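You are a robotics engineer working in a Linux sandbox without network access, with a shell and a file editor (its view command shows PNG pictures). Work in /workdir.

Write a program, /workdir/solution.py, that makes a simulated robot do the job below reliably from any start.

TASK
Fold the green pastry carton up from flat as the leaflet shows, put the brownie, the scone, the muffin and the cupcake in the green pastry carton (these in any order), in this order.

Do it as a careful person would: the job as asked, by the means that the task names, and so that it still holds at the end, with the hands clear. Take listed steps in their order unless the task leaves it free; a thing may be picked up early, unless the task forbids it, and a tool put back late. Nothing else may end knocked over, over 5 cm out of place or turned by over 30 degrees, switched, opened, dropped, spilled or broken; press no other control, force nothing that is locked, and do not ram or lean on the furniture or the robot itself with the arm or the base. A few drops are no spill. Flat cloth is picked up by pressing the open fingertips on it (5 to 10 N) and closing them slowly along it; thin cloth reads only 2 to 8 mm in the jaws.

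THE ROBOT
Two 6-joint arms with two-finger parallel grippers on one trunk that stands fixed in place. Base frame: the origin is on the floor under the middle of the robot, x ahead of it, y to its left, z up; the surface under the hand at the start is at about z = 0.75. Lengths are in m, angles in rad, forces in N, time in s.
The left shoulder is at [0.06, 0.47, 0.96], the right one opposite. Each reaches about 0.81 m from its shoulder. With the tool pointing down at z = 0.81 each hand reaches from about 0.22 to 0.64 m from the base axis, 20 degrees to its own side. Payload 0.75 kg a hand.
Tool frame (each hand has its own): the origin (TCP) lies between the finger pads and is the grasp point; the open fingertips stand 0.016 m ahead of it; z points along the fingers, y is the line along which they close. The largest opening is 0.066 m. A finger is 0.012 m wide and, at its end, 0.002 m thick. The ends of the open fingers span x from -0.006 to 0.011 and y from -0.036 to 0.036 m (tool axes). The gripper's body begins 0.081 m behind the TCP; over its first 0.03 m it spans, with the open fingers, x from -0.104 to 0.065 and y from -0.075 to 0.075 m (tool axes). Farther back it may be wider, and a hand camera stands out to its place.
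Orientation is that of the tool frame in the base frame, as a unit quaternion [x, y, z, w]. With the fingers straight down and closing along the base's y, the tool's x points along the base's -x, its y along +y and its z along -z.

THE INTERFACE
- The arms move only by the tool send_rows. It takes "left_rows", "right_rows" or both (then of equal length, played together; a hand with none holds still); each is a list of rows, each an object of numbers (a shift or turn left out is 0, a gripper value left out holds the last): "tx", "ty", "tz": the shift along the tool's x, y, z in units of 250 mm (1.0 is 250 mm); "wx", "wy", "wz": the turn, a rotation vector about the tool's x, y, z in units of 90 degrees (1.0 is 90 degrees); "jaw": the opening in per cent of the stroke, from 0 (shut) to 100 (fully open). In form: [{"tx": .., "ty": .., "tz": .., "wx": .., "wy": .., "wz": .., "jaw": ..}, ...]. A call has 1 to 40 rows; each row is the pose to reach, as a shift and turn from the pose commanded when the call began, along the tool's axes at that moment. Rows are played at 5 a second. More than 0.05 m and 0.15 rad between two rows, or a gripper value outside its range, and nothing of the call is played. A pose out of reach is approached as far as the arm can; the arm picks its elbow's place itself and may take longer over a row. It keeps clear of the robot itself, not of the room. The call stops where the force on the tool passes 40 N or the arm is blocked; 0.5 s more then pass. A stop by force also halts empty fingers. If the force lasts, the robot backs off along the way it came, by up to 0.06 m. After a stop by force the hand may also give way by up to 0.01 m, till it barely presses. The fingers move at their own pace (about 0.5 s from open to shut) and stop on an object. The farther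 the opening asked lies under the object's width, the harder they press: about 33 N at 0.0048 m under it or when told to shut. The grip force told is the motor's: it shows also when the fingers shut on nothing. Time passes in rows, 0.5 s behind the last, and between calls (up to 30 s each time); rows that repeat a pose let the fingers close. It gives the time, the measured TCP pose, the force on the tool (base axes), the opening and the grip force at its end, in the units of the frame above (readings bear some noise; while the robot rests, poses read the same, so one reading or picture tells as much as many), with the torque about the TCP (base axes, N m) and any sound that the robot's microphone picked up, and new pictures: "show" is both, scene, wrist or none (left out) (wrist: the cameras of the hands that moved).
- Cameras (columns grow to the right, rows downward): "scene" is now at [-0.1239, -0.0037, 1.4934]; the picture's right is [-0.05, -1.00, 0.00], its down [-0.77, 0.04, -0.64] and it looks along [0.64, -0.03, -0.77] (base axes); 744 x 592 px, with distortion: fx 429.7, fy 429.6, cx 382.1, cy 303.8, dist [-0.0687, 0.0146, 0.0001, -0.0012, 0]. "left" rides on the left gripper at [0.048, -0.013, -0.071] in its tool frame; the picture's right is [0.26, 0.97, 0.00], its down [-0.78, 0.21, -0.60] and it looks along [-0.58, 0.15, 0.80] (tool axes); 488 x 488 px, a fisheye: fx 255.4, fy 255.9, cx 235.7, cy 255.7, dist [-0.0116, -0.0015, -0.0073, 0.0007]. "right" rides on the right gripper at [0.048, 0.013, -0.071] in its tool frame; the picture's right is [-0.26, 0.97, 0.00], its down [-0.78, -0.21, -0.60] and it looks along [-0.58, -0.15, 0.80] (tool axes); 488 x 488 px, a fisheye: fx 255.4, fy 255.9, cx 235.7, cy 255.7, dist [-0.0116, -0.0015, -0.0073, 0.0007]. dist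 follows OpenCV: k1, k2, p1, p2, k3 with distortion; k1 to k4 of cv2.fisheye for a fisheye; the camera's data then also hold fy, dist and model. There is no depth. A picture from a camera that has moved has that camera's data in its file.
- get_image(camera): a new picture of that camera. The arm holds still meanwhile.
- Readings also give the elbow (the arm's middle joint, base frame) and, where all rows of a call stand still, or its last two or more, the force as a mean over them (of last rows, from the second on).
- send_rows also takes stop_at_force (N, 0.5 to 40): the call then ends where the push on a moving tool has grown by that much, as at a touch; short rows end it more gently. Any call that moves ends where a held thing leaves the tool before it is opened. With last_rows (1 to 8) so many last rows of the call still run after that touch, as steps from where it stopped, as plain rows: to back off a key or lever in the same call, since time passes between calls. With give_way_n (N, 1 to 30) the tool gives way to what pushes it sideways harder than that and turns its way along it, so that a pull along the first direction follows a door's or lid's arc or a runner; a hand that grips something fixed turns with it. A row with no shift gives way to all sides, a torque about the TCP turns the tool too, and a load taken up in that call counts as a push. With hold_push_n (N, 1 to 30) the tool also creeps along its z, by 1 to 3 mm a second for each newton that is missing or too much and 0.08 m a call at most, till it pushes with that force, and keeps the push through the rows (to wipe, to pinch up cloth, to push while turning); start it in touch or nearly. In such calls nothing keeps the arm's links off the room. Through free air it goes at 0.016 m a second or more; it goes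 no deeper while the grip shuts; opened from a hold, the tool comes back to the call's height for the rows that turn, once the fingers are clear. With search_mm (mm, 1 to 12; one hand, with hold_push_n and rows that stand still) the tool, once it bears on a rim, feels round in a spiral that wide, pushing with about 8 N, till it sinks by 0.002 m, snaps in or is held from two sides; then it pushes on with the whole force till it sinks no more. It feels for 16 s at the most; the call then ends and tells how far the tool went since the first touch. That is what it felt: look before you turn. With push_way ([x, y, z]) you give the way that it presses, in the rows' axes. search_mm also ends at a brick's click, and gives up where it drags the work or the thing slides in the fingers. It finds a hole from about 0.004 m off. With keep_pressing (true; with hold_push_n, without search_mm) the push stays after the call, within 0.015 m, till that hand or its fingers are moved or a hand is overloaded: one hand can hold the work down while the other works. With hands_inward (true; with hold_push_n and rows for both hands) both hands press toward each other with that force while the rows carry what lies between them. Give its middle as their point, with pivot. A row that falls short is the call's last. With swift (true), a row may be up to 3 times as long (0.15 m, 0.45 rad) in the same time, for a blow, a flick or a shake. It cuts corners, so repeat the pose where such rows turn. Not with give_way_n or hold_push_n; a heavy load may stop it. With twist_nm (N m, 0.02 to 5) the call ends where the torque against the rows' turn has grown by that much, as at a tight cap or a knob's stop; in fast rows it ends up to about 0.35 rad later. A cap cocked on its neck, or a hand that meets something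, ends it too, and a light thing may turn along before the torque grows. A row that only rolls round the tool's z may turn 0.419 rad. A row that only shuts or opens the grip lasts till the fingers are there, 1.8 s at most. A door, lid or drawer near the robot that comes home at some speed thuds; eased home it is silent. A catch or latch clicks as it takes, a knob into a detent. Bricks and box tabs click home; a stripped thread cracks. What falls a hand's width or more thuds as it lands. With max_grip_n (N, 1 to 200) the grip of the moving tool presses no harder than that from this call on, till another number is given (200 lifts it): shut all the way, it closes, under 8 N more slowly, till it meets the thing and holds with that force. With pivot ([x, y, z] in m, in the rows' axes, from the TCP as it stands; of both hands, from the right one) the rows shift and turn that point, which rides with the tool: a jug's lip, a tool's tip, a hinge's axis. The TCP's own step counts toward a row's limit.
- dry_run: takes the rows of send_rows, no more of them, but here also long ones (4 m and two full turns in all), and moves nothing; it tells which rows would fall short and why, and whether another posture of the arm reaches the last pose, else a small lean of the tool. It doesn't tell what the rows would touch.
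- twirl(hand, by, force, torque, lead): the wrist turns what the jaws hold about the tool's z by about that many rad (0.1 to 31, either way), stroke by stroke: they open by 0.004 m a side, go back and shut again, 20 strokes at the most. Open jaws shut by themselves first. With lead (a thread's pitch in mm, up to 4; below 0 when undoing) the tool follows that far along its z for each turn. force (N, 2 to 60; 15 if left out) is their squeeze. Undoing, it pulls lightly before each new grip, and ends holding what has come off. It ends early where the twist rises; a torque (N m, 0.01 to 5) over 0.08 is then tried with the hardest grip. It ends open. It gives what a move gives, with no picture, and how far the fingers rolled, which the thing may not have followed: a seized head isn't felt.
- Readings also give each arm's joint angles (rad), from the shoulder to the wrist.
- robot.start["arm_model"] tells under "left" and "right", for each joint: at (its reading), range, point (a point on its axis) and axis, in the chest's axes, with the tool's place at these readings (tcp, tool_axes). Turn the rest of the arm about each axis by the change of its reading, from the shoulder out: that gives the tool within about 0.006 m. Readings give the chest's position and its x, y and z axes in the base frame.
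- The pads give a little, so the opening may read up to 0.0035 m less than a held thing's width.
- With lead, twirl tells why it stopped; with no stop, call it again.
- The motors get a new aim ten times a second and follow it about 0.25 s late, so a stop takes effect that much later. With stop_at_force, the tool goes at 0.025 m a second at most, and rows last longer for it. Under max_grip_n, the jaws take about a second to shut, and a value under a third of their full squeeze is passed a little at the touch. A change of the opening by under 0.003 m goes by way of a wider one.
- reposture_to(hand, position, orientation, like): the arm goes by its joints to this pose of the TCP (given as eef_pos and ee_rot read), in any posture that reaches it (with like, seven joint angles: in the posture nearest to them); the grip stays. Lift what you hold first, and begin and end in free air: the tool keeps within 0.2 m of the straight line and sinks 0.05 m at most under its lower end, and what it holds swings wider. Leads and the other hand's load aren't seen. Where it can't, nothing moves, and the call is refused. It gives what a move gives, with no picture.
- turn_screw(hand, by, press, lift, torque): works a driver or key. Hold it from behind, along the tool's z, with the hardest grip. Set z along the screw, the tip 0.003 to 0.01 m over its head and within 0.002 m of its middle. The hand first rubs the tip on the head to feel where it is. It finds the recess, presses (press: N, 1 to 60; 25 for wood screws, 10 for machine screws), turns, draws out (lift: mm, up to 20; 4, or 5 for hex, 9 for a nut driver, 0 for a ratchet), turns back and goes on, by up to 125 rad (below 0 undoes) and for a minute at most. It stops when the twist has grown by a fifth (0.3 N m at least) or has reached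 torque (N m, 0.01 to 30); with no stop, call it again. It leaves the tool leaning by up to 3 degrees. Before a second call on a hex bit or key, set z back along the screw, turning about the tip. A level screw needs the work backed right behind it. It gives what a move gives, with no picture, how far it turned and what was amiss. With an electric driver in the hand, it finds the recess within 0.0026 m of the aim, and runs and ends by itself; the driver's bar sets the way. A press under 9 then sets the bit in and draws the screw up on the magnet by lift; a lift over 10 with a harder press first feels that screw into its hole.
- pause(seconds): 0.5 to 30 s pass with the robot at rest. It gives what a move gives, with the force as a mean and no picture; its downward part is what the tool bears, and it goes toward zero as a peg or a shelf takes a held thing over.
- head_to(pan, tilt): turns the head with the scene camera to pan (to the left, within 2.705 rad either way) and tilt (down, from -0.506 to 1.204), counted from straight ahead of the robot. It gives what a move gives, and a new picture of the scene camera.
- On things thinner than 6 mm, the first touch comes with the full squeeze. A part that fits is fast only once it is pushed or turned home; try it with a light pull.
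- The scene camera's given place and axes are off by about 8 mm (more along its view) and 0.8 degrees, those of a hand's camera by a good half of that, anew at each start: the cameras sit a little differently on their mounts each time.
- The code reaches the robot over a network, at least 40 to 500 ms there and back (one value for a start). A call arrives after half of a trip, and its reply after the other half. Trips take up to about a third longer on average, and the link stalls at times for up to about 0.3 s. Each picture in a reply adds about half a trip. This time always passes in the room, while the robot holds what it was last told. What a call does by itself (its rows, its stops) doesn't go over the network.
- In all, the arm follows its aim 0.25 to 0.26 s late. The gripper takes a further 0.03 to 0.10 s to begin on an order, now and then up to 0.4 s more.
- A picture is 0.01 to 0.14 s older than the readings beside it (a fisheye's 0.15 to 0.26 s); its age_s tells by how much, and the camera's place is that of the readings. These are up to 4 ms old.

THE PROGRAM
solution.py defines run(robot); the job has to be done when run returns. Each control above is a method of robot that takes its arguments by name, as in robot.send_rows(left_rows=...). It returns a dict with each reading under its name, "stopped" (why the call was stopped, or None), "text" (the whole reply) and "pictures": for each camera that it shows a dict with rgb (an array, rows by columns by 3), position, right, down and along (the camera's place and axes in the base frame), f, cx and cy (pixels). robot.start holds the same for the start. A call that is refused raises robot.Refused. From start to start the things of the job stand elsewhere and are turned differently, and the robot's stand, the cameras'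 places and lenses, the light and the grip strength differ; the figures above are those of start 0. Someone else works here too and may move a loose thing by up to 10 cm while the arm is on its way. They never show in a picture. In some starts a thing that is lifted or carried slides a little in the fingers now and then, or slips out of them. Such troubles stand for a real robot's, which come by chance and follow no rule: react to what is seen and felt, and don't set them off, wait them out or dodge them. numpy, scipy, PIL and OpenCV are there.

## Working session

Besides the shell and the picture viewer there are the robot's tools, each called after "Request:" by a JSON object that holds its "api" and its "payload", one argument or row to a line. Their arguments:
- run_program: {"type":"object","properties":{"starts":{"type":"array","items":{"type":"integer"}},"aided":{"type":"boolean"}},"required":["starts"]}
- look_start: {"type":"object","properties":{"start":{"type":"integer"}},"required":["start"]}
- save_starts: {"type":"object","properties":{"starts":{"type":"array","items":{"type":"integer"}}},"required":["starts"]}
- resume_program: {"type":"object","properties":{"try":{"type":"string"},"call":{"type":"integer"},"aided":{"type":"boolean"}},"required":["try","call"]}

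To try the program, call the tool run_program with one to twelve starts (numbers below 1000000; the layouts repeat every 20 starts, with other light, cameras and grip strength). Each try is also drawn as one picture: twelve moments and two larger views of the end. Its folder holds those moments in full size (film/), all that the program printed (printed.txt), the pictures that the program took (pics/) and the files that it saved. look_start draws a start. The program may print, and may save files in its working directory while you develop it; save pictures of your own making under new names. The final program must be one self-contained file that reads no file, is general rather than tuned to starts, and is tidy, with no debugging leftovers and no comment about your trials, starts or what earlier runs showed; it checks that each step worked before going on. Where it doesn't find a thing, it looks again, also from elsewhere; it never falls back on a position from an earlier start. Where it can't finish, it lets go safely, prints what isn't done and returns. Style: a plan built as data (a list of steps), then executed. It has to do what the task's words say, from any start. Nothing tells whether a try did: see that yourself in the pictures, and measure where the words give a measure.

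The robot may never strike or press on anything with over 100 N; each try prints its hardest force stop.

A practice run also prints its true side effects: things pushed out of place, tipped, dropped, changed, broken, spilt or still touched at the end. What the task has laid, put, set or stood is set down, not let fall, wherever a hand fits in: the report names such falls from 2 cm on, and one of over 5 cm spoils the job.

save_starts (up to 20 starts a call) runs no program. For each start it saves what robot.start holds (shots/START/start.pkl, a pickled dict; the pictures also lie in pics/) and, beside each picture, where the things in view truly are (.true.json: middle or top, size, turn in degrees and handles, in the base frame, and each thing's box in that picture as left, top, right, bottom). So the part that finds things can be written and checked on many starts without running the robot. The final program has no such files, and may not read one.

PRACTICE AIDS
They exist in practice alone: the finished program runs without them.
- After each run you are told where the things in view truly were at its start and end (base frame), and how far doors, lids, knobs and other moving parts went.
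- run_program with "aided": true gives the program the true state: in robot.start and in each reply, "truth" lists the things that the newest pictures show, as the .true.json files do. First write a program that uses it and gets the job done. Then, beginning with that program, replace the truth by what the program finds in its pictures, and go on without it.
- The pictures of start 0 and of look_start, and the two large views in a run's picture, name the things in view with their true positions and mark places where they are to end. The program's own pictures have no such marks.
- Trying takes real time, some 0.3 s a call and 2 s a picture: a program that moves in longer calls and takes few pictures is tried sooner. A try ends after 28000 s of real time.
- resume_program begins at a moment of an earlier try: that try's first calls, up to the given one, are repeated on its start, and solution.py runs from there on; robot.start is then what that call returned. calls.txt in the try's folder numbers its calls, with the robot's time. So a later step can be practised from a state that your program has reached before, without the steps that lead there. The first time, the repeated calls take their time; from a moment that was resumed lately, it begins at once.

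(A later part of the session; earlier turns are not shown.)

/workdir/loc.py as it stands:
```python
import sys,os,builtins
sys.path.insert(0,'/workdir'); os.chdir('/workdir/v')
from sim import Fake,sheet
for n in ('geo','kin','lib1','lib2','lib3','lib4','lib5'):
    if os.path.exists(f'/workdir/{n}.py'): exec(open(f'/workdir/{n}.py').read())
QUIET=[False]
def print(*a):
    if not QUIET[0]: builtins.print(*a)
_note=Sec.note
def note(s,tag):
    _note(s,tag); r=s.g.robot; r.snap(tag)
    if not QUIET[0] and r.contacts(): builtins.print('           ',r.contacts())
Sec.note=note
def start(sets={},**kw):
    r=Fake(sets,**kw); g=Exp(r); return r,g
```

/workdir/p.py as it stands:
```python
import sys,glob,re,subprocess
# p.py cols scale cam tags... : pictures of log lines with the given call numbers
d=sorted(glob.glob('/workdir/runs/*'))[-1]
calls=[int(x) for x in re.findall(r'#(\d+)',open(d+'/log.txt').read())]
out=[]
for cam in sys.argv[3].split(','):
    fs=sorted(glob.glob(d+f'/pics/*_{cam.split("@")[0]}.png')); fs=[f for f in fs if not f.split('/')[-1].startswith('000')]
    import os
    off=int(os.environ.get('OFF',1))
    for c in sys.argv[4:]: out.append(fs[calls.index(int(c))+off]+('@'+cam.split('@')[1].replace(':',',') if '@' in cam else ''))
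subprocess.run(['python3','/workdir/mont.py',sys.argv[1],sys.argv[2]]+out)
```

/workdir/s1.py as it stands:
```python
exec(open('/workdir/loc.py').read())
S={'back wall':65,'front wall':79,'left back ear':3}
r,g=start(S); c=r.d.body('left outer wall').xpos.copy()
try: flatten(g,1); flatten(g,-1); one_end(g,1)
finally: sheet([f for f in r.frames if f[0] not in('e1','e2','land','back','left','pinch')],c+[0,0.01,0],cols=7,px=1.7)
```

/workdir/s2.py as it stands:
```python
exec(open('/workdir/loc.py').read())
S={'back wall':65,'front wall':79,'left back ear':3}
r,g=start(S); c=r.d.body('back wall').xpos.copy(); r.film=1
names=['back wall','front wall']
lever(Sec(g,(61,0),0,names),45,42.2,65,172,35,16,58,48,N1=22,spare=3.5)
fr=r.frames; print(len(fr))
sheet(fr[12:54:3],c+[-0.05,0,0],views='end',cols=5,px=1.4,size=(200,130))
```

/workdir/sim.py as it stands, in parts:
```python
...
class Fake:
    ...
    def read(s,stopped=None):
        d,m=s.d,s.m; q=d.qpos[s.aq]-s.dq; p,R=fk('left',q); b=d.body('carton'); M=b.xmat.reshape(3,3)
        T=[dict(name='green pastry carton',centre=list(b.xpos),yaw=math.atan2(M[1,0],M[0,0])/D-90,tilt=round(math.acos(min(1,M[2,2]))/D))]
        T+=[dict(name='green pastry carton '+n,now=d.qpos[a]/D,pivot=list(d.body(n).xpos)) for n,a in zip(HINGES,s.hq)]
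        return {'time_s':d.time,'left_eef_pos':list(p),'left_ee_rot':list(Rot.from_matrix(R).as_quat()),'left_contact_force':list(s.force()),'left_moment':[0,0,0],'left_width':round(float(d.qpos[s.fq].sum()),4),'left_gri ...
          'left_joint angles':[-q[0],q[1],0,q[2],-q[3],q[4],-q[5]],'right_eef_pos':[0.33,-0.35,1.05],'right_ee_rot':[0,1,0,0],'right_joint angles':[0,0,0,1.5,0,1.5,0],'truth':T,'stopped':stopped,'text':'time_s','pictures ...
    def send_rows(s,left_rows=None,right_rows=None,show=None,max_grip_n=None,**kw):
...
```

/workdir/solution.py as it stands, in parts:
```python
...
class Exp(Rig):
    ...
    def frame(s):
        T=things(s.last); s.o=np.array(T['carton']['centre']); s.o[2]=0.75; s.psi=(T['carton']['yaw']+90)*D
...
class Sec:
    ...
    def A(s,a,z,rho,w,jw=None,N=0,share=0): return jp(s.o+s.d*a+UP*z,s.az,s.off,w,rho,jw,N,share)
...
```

```bash
cd /workdir; cat runs/043_start12/log.txt | cut -c1-170; cat l.sh b.sh; cat mont.py; tail -c 1200 runs/035_start12/calls.txt
```

```text
  down   #6 [58/10/108/87/88/88/85] A -18,47 t-1 r9 w55.5 g0 F-6,6,4 c-1,-0,1 y0
  lev    #7 [66/10/108/88/87/88/86] A -24,43 t-0 r12 w55.5 g0 F-7,6,4 c-2,-1,1 y0
  lev    #8 [76/10/107/88/88/88/86] A -32,41 t-0 r12 w55.5 g0 F-6,6,2 c-2,-1,1 y0
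  lev    #9 [82/10/106/89/89/88/86] A -38,38 t-1 r12 w55.5 g0 F-8,7,4 c-2,-1,1 y0
  lev    #10 [87/10/107/89/89/88/86] A -41,35 t-1 r12 w55.5 g0 F-6,7,3 c-2,-1,1 y0
         [ 21.9 -31.1  33.7] [-19.1   3.6  47.8]
  land   #11 [91/12/102/90/90/88/86] A -45,35 t-1 r11 w56.4 g2 F-6,7,12 c-2,-1,1 y0
         [ 22.4 -34.8  33.4] [-19.4   0.3  47.3]
  press  #12 [91/19/102/90/90/88/86] A -45,30 t-2 r15 w57.3 g4 F-7,7,16 c-2,-1,1 y0
         [ 23.5 -33.4  28.6] [-19.7  -0.4  46.6]
  press  #13 [90/92/71/90/90/88/86] A -45,23 t-2 r19 w56.7 g3 F-5,6,15 c-2,-1,1 y0
         [ 24.3 -32.8  22.2] [-19.7  -3.6  42.8]
  press  #14 [89/96/66/90/90/88/86] A -43,22 t-4 r22 w57.3 g4 F-5,8,18 c-2,-1,1 y0
         [ 26.4 -30.4  22.2] [-19.4  -3.   43. ]
  press  #15 [89/100/62/90/89/88/86] A -43,20 t-4 r25 w57.7 g4 F-4,10,22 c-2,-1,1 y0
         [ 26.9 -30.1  22.2] [-19.7  -3.2  42.8]
  lift   #16 [84/63/71/89/89/88/86] A -39,25 t-7 r26 w55.5 g0 F-9,6,3 c1,0,1 y0
         [ 25.8 -27.7  22.8] [-12.8  -0.1  51.6]
  swing  #17 [84/57/77/89/89/88/86] A -30,21 t-16 r18 w55.5 g0 F8,-7,-5 c1,3,1 y0
         [ 25.4 -28.1  20.9] [ 7.6 21.3 39. ]
  swung  #18 [83/56/76/89/89/88/86] A -28,23 t-25 r0 w55.5 g0 F6,-6,-4 c2,5,1 y0
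         [ 26.  -28.1  22.5] [24.9 27.4 22.7]
  near   #19 [83/55/77/89/89/88/86] A -28,23 t-25 r0 w38.1 g0 F-8,6,2 c1,7,1 y0
  sq     #20 [88/66/89/89/89/88/86] A -17,17 t-25 r-0 w20.1 g0 F2,-4,3 c2,1,1 y0
  light  #21 [90/73/107/90/90/88/86] A -4,15 t-26 r0 w6.2 g3 F7,-5,-3 c2,2,1 y-1
  push   #22 [90/76/105/90/90/88/86] A -4,15 t-26 r-0 w6.2 g4 F4,-4,4 c2,2,1 y-1
  push   #23 [90/76/104/90/90/88/86] A -3,13 t-24 r0 w6.5 g4 F-2,1,7 c1,3,1 y0
  push   #24 [90/77/103/90/90/88/86] A -3,12 t-24 r0 w6.5 g4 F-3,1,8 c1,3,1 y0
  grip   #25 [90/77/103/90/90/88/86] A -2,11 t-24 r0 w5.9 g8 F-2,1,8 c1,3,1 y0
  push   #26 [90/81/99/90/90/88/86] A -3,11 t-24 r0 w6.2 g8 F-1,0,13 c1,3,1 y0
  push   #27 [90/84/97/90/90/88/86] A -3,7 t-24 r0 w6.2 g8 F3,-3,13 c1,3,1 y0
  push   #28 [90/85/95/90/90/88/86] A -2,4 t-23 r0 w6.2 g9 F-0,-1,13 c-0,4,1 y0
  grip   #29 [90/86/95/90/90/88/86] A -0,3 t-21 r1 w5.3 g21 F0,-1,1 c-1,5,1 y0
  TEXT ['heard: click, click']
  roll   #30 [91/87/94/90/90/88/86] A 1,3 t-20 r3 w5.6 g21 F-6,7,7 c-2,7,1 y0
  roll   #31 [91/87/94/90/90/88/86] A 2,2 t-20 r6 w5.9 g21 F-6,7,9 c-2,7,1 y0
  roll   #32 [91/87/94/90/90/88/86] A -2,2 t-20 r9 w6.8 g21 F-5,7,10 c-0,3,1 y1
  let    #33 [89/87/94/90/90/88/86] A -38,25 t-25 r0 w55.8 g0 F-1,2,-5 c-0,1,1 y-1
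  left   #34 [89/87/94/90/?/88/86] A -39,83 t-24 r0 w55.8 g0 F-0,2,-6 c-0,1,1 y-1
calls 34
d=$(ls -d /workdir/runs/* | tail -1); echo $d; cat $d/log.txt; tail -5 $d/printed.txt | cut -c1-300
cd /workdir && cat geo.py kin.py lib1.py lib2.py lib3.py lib4.py lib5.py lib6.py $1 > solution.py && python3 -c "import ast;ast.parse(open('solution.py').read())"
import sys,cv2,numpy as np,glob
# usage: mont.py cols scale files...
cols=int(sys.argv[1]); sc=float(sys.argv[2]); fs=sys.argv[3:]
ims=[]
for f in fs:
    crop=None
    if '@' in f: f,c=f.split('@'); crop=[int(x) for x in c.split(',')]
    im=cv2.imread(f)
    if crop: im=im[crop[1]:crop[3],crop[0]:crop[2]]
    im=cv2.resize(im,None,fx=sc,fy=sc,interpolation=cv2.INTER_CUBIC if sc>1 else cv2.INTER_AREA)
    cv2.putText(im,f.split('/')[-1][:-4],(4,14),0,0.5,(0,255,255),1); ims.append(im)
H=max(i.shape[0] for i in ims); W=max(i.shape[1] for i in ims)
rows=(len(ims)+cols-1)//cols
o=np.zeros((rows*H,cols*W,3),np.uint8)
for k,i in enumerate(ims): o[k//cols*H:k//cols*H+i.shape[0],k%cols*W:k%cols*W+i.shape[1]]=i
cv2.imwrite('/workdir/v/a.png',o)
s send_rows
239 534.1 s send_rows
240 536.2 s send_rows
241 537.8 s send_rows
242 539.9 s send_rows
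243 541.3 s send_rows
244 542.9 s send_rows
245 544.5 s send_rows
246 546.2 s send_rows
247 547.9 s send_rows
248 551.7 s send_rows
249 553.2 s send_rows
250 556.3 s send_rows
251 558.3 s send_rows
252 560.4 s send_rows
253 562.4 s send_rows
254 566.4 s send_rows
255 567.8 s send_rows
256 571.2 s send_rows
257 573.5 s send_rows
258 576.1 s send_rows
259 578.0 s send_rows
260 582.0 s send_rows
261 584.0 s send_rows
262 585.6 s send_rows
263 589.2 s send_rows
264 590.8 s send_rows
265 593.3 s send_rows
266 595.5 s send_rows
267 597.8 s send_rows
268 599.9 s send_rows
269 602.2 s send_rows
270 603.7 s send_rows
271 606.3 s send_rows
272 608.3 s send_rows
273 610.2 s send_rows
274 612.4 s send_rows
275 616.4 s send_rows
276 617.8 s send_rows
277 620.1 s send_rows
278 621.5 s send_rows
279 622.9 s send_rows
280 624.2 s send_rows
281 625.6 s send_rows
282 627.0 s send_rows
283 628.9 s send_rows
284 630.3 s send_rows
285 631.9 s send_rows
286 633.1 s send_rows
287 634.4 s send_rows
288 635.8 s send_rows
289 637.3 s send_rows
290 639.1 s send_rows
291 641.6 s send_rows
292 644.1 s send_rows
```

```bash
mkdir -p /workdir/src /workdir/old && cd /workdir && mv e[1-7].py t[0-9]*.py s1.py s2.py lib0.py loc.py p.py old/ 2>/dev/null
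cat > src/a_core.py <<'EOF'
"""Folds the flat pastry carton and packs the four pastries into it.

Lengths are in mm and angles in degrees, except for joint angles (rad).
"""
import math
import re
from collections import namedtuple

import cv2
import numpy as np
from scipy.optimize import least_squares
from scipy.spatial.transform import Rotation

# ---------------------------------------------------------------- geometry

DEG = math.pi / 180
TABLE = 750.0
EX, EY, UP = np.eye(3)
DOWN = np.diag([-1.0, 1.0, -1.0])


def sin(angle):
    return math.sin(angle * DEG)


def cos(angle):
    return math.cos(angle * DEG)


def atan2(y, x):
    return math.atan2(y, x) / DEG


def vec(*values):
    return np.array(values, float)


def heading(angle):
    return vec(cos(angle), sin(angle), 0)


def wrap(angle, period=360):
    return (angle + period / 2) % period - period / 2


def spin(vector):
    """Rotation matrix of a rotation vector (rad)."""
    return cv2.Rodrigues(np.asarray(vector, float))[0]


def spin_of(matrix):
    return Rotation.from_matrix(matrix).as_rotvec()


def turn(axis, angle):
    return spin(np.asarray(axis, float) * (angle * DEG))


class Frame:
    """A frame that lies on the table: x, y and its turn about the vertical."""

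    def __init__(self, x=0.0, y=0.0, yaw=0.0):
        self.x, self.y, self.yaw = float(x), float(y), float(yaw)
        self.origin = vec(x, y, TABLE)
        self.axes = turn(UP, yaw)

    def to_base(self, points):
        return np.asarray(points, float) @ self.axes.T + self.origin

    def from_base(self, points):
        return (np.asarray(points, float) - self.origin) @ self.axes

    def moved(self, u=0.0, v=0.0, yaw=0.0):
        return Frame(*self.to_base(vec(u, v, 0))[:2], self.yaw + yaw)


class View:
    """A picture with its lens and the place of its camera."""

    def __init__(self, picture, place=None, axes=None):
        self.picture = picture
        self.rgb = picture["rgb"]
        self.fisheye = picture["model"] == "fisheye"
        self.focus = vec(picture["f"], picture["fy"])
        self.middle = vec(picture["cx"], picture["cy"])
        self.dist = np.asarray(picture["dist"], float)
        self.place = np.asarray(picture["position"], float) * 1000 if place is None else place
        if axes is None:
            told = np.array([picture[name] for name in ("right", "down", "along")], float).T
            axes = Rotation.from_matrix(told).as_matrix()
        self.axes = axes

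    def shifted(self, change):
        """The same picture, its camera moved (mm) and turned (rad) by six numbers."""
        return View(self.picture, self.place + change[:3], spin(change[3:]) @ self.axes)

    def project(self, points):
        x, y, z = np.moveaxis((np.asarray(points, float) - self.place) @ self.axes, -1, 0)
        k = self.dist
        if self.fisheye:
            radius = np.hypot(x, y) + 1e-9
            angle = np.arctan2(radius, z)
            s = np.minimum(angle * angle, 2.0)
            scale = angle * (1 + s * (k[0] + s * (k[1] + s * (k[2] + s * k[3])))) / radius
            x, y = x * scale, y * scale
        else:
            z = np.maximum(z, 1.0)
            a, b = x / z, y / z
            s = a * a + b * b
            scale = 1 + s * (k[0] + s * (k[1] + s * k[4]))
            x = a * scale + 2 * k[2] * a * b + k[3] * (s + 2 * a * a)
            y = b * scale + 2 * k[3] * a * b + k[2] * (s + 2 * b * b)
        return np.stack([x, y], -1) * self.focus + self.middle

    def shows(self, pixels, border=4):
        height, width = self.rgb.shape[:2]
        inside = ((pixels >= border) & (pixels < vec(width, height) - 1 - border)).all(-1)
        if self.fisheye:
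            inside &= np.linalg.norm(pixels - self.middle, axis=-1) < 1.06 * self.focus[0]
        return inside


def sample(image, pixels):
    """Values of an image at an array of pixel positions."""
    flat = np.asarray(pixels, np.float32).reshape(-1, 2)
    padded = np.zeros((len(flat) // 1024 + 1, 1024, 2), np.float32)
    padded.reshape(-1, 2)[:len(flat)] = flat
    values = cv2.remap(image, padded, None, cv2.INTER_LINEAR, borderMode=cv2.BORDER_REPLICATE)
    return values.reshape((-1,) + image.shape[2:])[:len(flat)].reshape(pixels.shape[:-1] + image.shape[2:])


# -------------------------------------------------------------- kinematics

SIDE = {"left": 1, "right": -1}
UPPER_ARM, KINK, FOREARM, HAND = math.hypot(60, 300), math.atan2(60, 300), 300.0, 200.0
FLANGE_TO_TOOL = turn(EY, -90) @ DOWN
TIP = vec(3, 0, 16)
STROKE = 66.0


def shoulder(side):
    return vec(60, 470 * SIDE[side], 960)


def chain(side, q):
    """TCP, tool axes, and a point on each joint's axis with its direction."""
    a = spin(UP * q[0])
    b = a @ spin(EY * q[1])
    c = b @ spin(EY * (q[2] - math.pi / 2))
    d = c @ spin(EX * q[3])
    e = d @ spin(EY * q[4])
    f = e @ spin(EX * q[5])
    root = shoulder(side)
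    elbow = root + b @ vec(60, 0, 300)
    wrist = elbow + c[:, 0] * FOREARM
    return (wrist + f[:, 0] * HAND, f @ FLANGE_TO_TOOL, np.array([root, root, elbow, wrist, wrist, wrist]),
            np.array([UP, a[:, 1], a[:, 1], c[:, 0], d[:, 1], e[:, 0]]))


def solve(side, tcp, axes):
    """Joint angles for a pose of the TCP, or None where the arm cannot take it."""
    w = tcp - HAND * axes[:, 2] - shoulder(side)
    span = np.linalg.norm(w)
    if not 100 < span < UPPER_ARM + FOREARM - 1:
        return None
    q1 = math.atan2(w[1], w[0])
    q2 = (math.atan2(math.hypot(w[0], w[1]), w[2]) - KINK
          - math.acos((UPPER_ARM ** 2 + span ** 2 - FOREARM ** 2) / (2 * UPPER_ARM * span)))
    q3 = math.pi + KINK - math.acos((UPPER_ARM ** 2 + FOREARM ** 2 - span ** 2) / (2 * UPPER_ARM * FOREARM))
    m = (spin(UP * q1) @ spin(EY * (q2 + q3 - math.pi / 2))).T @ axes @ FLANGE_TO_TOOL.T
    q = vec(q1, q2, q3, math.atan2(m[1, 0], -m[2, 0]), math.acos(np.clip(m[0, 0], -1, 1)), math.atan2(m[0, 1], m[0, 2]))
    return q if q[1] < 1.2 and q[2] > 0.3 and 0.15 < q[4] < 2.18 and max(abs(q[3]), abs(q[5])) < 3.03 else None


def between(start, end, step, step_turn):
    """Evenly spaced poses from just after start up to end."""
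    swing = spin_of(start[1].T @ end[1])
    count = max(1, math.ceil(max(np.linalg.norm(end[0] - start[0]) / step, np.linalg.norm(swing) / step_turn)))
    return [(start[0] + (end[0] - start[0]) * k, start[1] @ spin(swing * k)) for k in np.arange(1, count + 1) / count]

EOF
cat > src/b_arm.py <<'EOF'

# --------------------------------------------------------------------- arm

Way = namedtuple("Way", "place axes gap push at", defaults=(None, 0.0, None))
Way.__doc__ = "Point midway between the fingertips, tool axes, opening, and a downward push (N) at a point."


class Halt(Exception):
    """A move ended early or could not be made."""


class Arm:
    """Moves the true fingertips, allowing for joint offsets, joint friction and joint softness."""

    SLACK = vec(5.5, 9.5, 7.5, 2.5, 2.0, 4.0) * 1e-3
    STIFFNESS = vec(55, 240, 227, 10.4, 40, 11) * 1e3

    def __init__(self, robot, side):
        self.robot, self.side, self.reply = robot, side, robot.start
        self.offsets, self.mount = np.zeros(6), np.zeros(6)
        self.bias, self.drift = np.zeros(6), np.zeros(6)
        self.heard = ""
        self.resume()

    def resume(self):
        """Goes on from where the arm stands, as the robot does after a stop."""
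        self.aim, self.jaw = self.joints, None
        self.command = (np.asarray(self.reply[self.side + "_eef_pos"], float) * 1000,
                        Rotation.from_quat(self.reply[self.side + "_ee_rot"]).as_matrix())
        self.drift = np.zeros(6)

    @property
    def joints(self):
        q, mirror = self.reply[self.side + "_joint angles"], -SIDE[self.side]
        return vec(mirror * q[0], q[1], q[3], mirror * q[4], q[5], mirror * q[6])

    @property
    def width(self):
        return self.reply[self.side + "_width"] * 1000

    @property
    def force(self):
        return np.asarray(self.reply[self.side + "_contact_force"], float)

    def pose(self, frame, joints=None):
        """Fingertips and tool axes in a frame, as read or at the given joint readings."""
        tcp, axes = chain(self.side, (self.joints if joints is None else joints) + self.offsets)[:2]
        return frame.from_base(tcp + axes @ TIP), frame.axes.T @ axes

    def goal(self, frame):
        return self.pose(frame, self.aim)

    def joints_for(self, frame, way):
        axes = frame.axes @ way.axes
        q = solve(self.side, frame.to_base(way.place) - axes @ TIP, axes)
        return None if q is None else q - self.offsets

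    def view(self, picture, joints, offsets=None, mount=None):
        """A picture of the hand's camera, placed by the calibrated arm."""
        offsets = self.offsets if offsets is None else offsets
        mount = self.mount if mount is None else mount
        told = View(picture)
        read_tcp, read_axes = chain(self.side, joints)[:2]
        tcp, axes = chain(self.side, joints + offsets)[:2]
        seat = read_axes.T @ (told.place - read_tcp) + mount[:3]
        return View(picture, tcp + axes @ seat, axes @ spin(mount[3:]) @ read_axes.T @ told.axes)

    def _commands(self, frame, ways):
        """The poses to command so that the arm goes through the ways and presses as they ask."""
        aim, drift, commands = self.aim, self.drift, []
        for way in ways:
            q = self.joints_for(frame, way)
            if q is None:
                raise Halt("out of reach")
            drift, aim = np.clip(drift + (q - aim) / 0.002, -1, 1), q
            share = 1 - 0.55 * min(1, abs(way.push) / 12)
            q = q - self.bias + drift * self.SLACK * vec(1, share, share, 1, 1, 1)
            if way.push:
                points, axes = chain(self.side, aim + self.offsets)[2:]
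                at = frame.to_base(way.place if way.at is None else way.at)
                q = q - way.push * np.cross(axes, at - points)[:, 2] / self.STIFFNESS
            commands.append(chain(self.side, q)[:2])
        return commands, aim, drift

    def _row(self, pose, gap):
        place, axes = self.command
        values = [*axes.T @ (pose[0] - place) / 250, *spin_of(axes.T @ pose[1]) / (math.pi / 2)]
        row = dict(zip(("tx", "ty", "tz", "wx", "wy", "wz"), map(float, values)))
        if gap is not None:
            jaw = float(np.clip(gap / STROKE * 100, 0, 100))
            jaw = 0.0 if jaw < 4.9 else jaw
            if self.jaw is None or abs(jaw - self.jaw) >= 4.9:
                self.jaw = jaw
            row["jaw"] = self.jaw
        return row

    def follow(self, frame, ways, grip=None, show=None, swift=False, **options):
        """Plays the ways, one row each. Raises Halt where the robot stops."""
        commands, aim, drift = self._commands(frame, ways)
        scale = 3 if swift else 1
        steps, last = [], self.command
        for index, (pose, way) in enumerate(zip(commands, ways)):
            steps += [(part, way.gap, index) for part in between(last, pose, 46 * scale, 0.14 * scale)]
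            last = pose
        if grip is not None:
            options["max_grip_n"] = grip
        if swift:
            options["swift"] = True
        for first in range(0, len(steps), 40):
            part = steps[first:first + 40]
            if show and first + 40 >= len(steps):
                options["show"] = show
            options[self.side + "_rows"] = [self._row(pose, gap) for pose, gap, _ in part]
            try:
                self.reply = self.robot.send_rows(**options)
            except self.robot.Refused as refusal:
                raise Halt(str(refusal))
            text = self.reply["text"]
            self.heard += " ".join(re.findall(r"heard: (.*)", text)) + " "
            stop = self.reply["stopped"] or ("out of reach" if "out of reach" in text else None)
            if stop:
                self.resume()
                row = re.search(r"row (\d+)", stop)
                done = part[min(int(row.group(1)), len(part)) - 1][2] if row else 0
                if "left the tool" in stop and all(way.push < 5 for way in ways):
                    return self.follow(frame, ways[done:], grip, show, swift)
                raise Halt(stop)
            self.command = part[-1][0]
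        self.aim, self.drift = aim, drift

    def move(self, frame, place, axes=None, gap=None, step=35, step_turn=0.13, hold=0, **options):
        """Goes in a straight line through free air, and learns how far off the joints come to rest."""
        start = self.goal(frame)
        poses = between(start, (np.asarray(place, float), start[1] if axes is None else axes), step, step_turn)
        self.follow(frame, [Way(*pose, gap) for pose in poses + poses[-1:] * hold], **options)
        self.bias = self.bias + 0.6 * (self.joints - self.aim)

    def reposture(self, frame, way):
        """Goes by the joints, which also makes the commanded pose known exactly."""
        q = self.joints_for(frame, way)
        if q is None:
            raise Halt("out of reach")
        tcp, axes = chain(self.side, q)[:2]
        mirror = -SIDE[self.side]
        like = [mirror * q[0], q[1], 0.0, q[2], mirror * q[3], q[4], mirror * q[5]]
        try:
            self.reply = self.robot.reposture_to(
                hand=self.side, position=list(map(float, tcp / 1000)), like=list(map(float, like)),
                orientation=list(map(float, Rotation.from_matrix(axes).as_quat())))
        except self.robot.Refused as refusal:
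            raise Halt(str(refusal))
        self.resume()
        if self.reply["stopped"]:
            raise Halt(self.reply["stopped"])
        self.aim, self.command, self.bias = q, (tcp, axes), np.zeros(6)

EOF
cat > src/dev.py <<'EOF'

# ---- development aids
import builtins, pickle, time
np.set_printoptions(suppress=True, linewidth=200)
LOG = open('log.txt', 'w')
def log(*a): builtins.print(*a, file=LOG, flush=True)
def things(r): return {x['name'].replace('green pastry ', ''): x for x in (r.get('truth') or [])}
class Spy:
    """wraps the robot: counts calls, keeps replies with pictures"""
    def __init__(s, robot):
        s.robot = robot; s.start = robot.start; s.Refused = robot.Refused; s.calls = 0; s.last = robot.start; s.truth = things(robot.start); s.fresh = s.truth; s.t0 = time.time()
    def __getattr__(s, name):
        def call(**k):
            s.calls += 1
            try: r = getattr(s.robot, name)(**k)
            except s.Refused as e: log('REFUSED', name, str(e)[:300]); raise
            if 'time_s' in r: s.last = r
            s.fresh = things(r); s.truth.update(s.fresh)
            extra = [l for l in r['text'].split('\n') if not (l.startswith(('left_', 'right_', 'time_s', 'chest', 'head', 'truth')) or 'joints allow' in l)]
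            if extra: log('  TEXT #%d' % s.calls, [e[:160] for e in extra])
            return r
        return call
EOF
cat > src/x1.py <<'EOF'
def run(robot):
    spy = Spy(robot); L, R = Arm(spy, 'left'), Arm(spy, 'right'); B = Frame(); out = []
    def note(tag): log(tag, spy.calls, 't %.1f real %.0f' % (spy.last['time_s'], time.time() - spy.t0), np.round((L.joints - L.aim) * 1e3, 1), L.force)
    log('clock', time.time())
    R.reposture(B, Way(vec(330, -520, 260), DOWN)); note('right')
    L.reposture(B, Way(vec(330, 520, 300), DOWN)); note('left')
    r = spy.head_to(pan=0.0, tilt=0.7); out.append(('scene', r)); note('head')
    c = spy.truth['carton']; F = Frame(c['centre'][0] * 1e3, c['centre'][1] * 1e3, 0)
    seat = vec(48.4, -13, -87); look = vec(-0.58, 0.15, 0.80)
    for yaw, tilt_dir, tilt, dist in ((0, 0, 0, 230), (0, 0, -30, 210), (-60, 90, 25, 220), (-120, 0, 0, 210), (-90, 0, 25, 200), (-90, 90, -25, 210), (45, 0, -10, 220), (0, 90, 20, 190), (0, 0, 0, 170)):
        axes = turn(np.cross(heading(tilt_dir), UP), tilt) @ turn(UP, yaw) @ DOWN
        d = axes @ (look * 0.55 + UP * 0.45); d /= np.linalg.norm(d)
        place = -d * dist - axes @ seat; place[2] = max(place[2], 100)
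        try: L.move(F, place, axes, gap=66, step=100, step_turn=0.4, swift=True, hold=2, show='wrist')
        except Halt as e: log('halt', e); continue
        out.append(('left', L.reply)); note('pose')
    pickle.dump(out, open('cal.pkl', 'wb')); log('clock', time.time())
EOF
cat > b.sh <<'EOF'
cd /workdir/src && cat "$@" > ../solution.py && cd .. && python3 -c "import ast;ast.parse(open('solution.py').read())"
EOF
sh b.sh a_core.py b_arm.py dev.py x1.py
python3 - <<'EOF'
import pickle
exec(open('/workdir/src/a_core.py').read()); exec(open('/workdir/src/b_arm.py').read())
class R: pass
for i in range(0,20,3):
    r=R(); r.start=pickle.load(open(f'/workdir/shots/{i}/start.pkl','rb'))
    for h in SIDE:
        a=Arm(r,h); p,A=chain(h,a.joints)[:2]; v=View(r.start['pictures'][h])
        print(i,h,np.round(p-a.command[0],2),np.round(spin_of(A.T@a.command[1])/DEG,2),np.round(A.T@(v.place-p),1),np.round(solve(h,p,A)-a.joints,4).max(), r.start['chest position'])
EOF
```

```text
0 left [ 0.07  0.08 -0.7 ] [ 0.1  -0.07  0.06] [ 48.4 -13.3 -71.2] 0.0 [-0.0002, 0.0001, 0.96]
0 right [ 0.52 -0.01 -0.39] [0.01 0.07 0.12] [ 48.5  11.4 -71.3] 0.0 [-0.0002, 0.0001, 0.96]
3 left [ 0.26  0.25 -0.16] [ 0.1  -0.06  0.07] [ 48.7 -12.7 -71.1] 0.0 [0.0001, 0.0001, 0.9602]
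3 right [-0.48  0.46 -0.8 ] [-0.08 -0.1   0.17] [ 48.6  12.1 -71.7] -0.0 [0.0001, 0.0001, 0.9602]
6 left [ 0.11 -0.5  -0.38] [-0.07 -0.07 -0.  ] [ 48.8 -12.3 -70.8] 0.0 [0.0001, 0.0001, 0.96]
6 right [ 0.55 -0.04  0.44] [ 0.1   0.02 -0.06] [ 49.4  12.1 -70.7] -0.0 [0.0001, 0.0001, 0.96]
9 left [-0.16 -0.54 -0.18] [-0.01 -0.03 -0.06] [ 48.4 -12.2 -71.1] 0.0 [0.0001, -0.0001, 0.96]
9 right [ 0.03  0.53 -0.11] [ 0.05 -0.07  0.12] [ 49.4  12.4 -71. ] 0.0 [0.0001, -0.0001, 0.96]
12 left [-0.23 -0.41 -0.3 ] [-0.1  -0.02  0.01] [ 48.3 -11.9 -71. ] 0.0 [-0.0001, 0.0, 0.9599]
12 right [ 0.74  0.12 -0.16] [-0.02  0.12  0.06] [ 49.7  12.9 -71.1] 0.0 [-0.0001, 0.0, 0.9599]
15 left [ 0.23 -0.28 -0.66] [ 0.05 -0.07  0.07] [ 49.  -12.  -71.6] -0.0 [0.0001, 0.0001, 0.9598]
15 right [ 0.53  0.29 -0.46] [ 0.02  0.01 -0.05] [ 49.3  12.2 -71.3] -0.0 [0.0001, 0.0001, 0.9598]
18 left [ 0.16 -0.63 -0.7 ] [-0.1  -0.18 -0.01] [ 48.  -12.6 -71.4] 0.0 [-0.0, 0.0001, 0.9598]
18 right [ 0.43  0.47 -0.32] [ 0.02  0.01 -0.06] [ 47.5  12.1 -71.3] -0.0 [-0.0, 0.0001, 0.9598]
```

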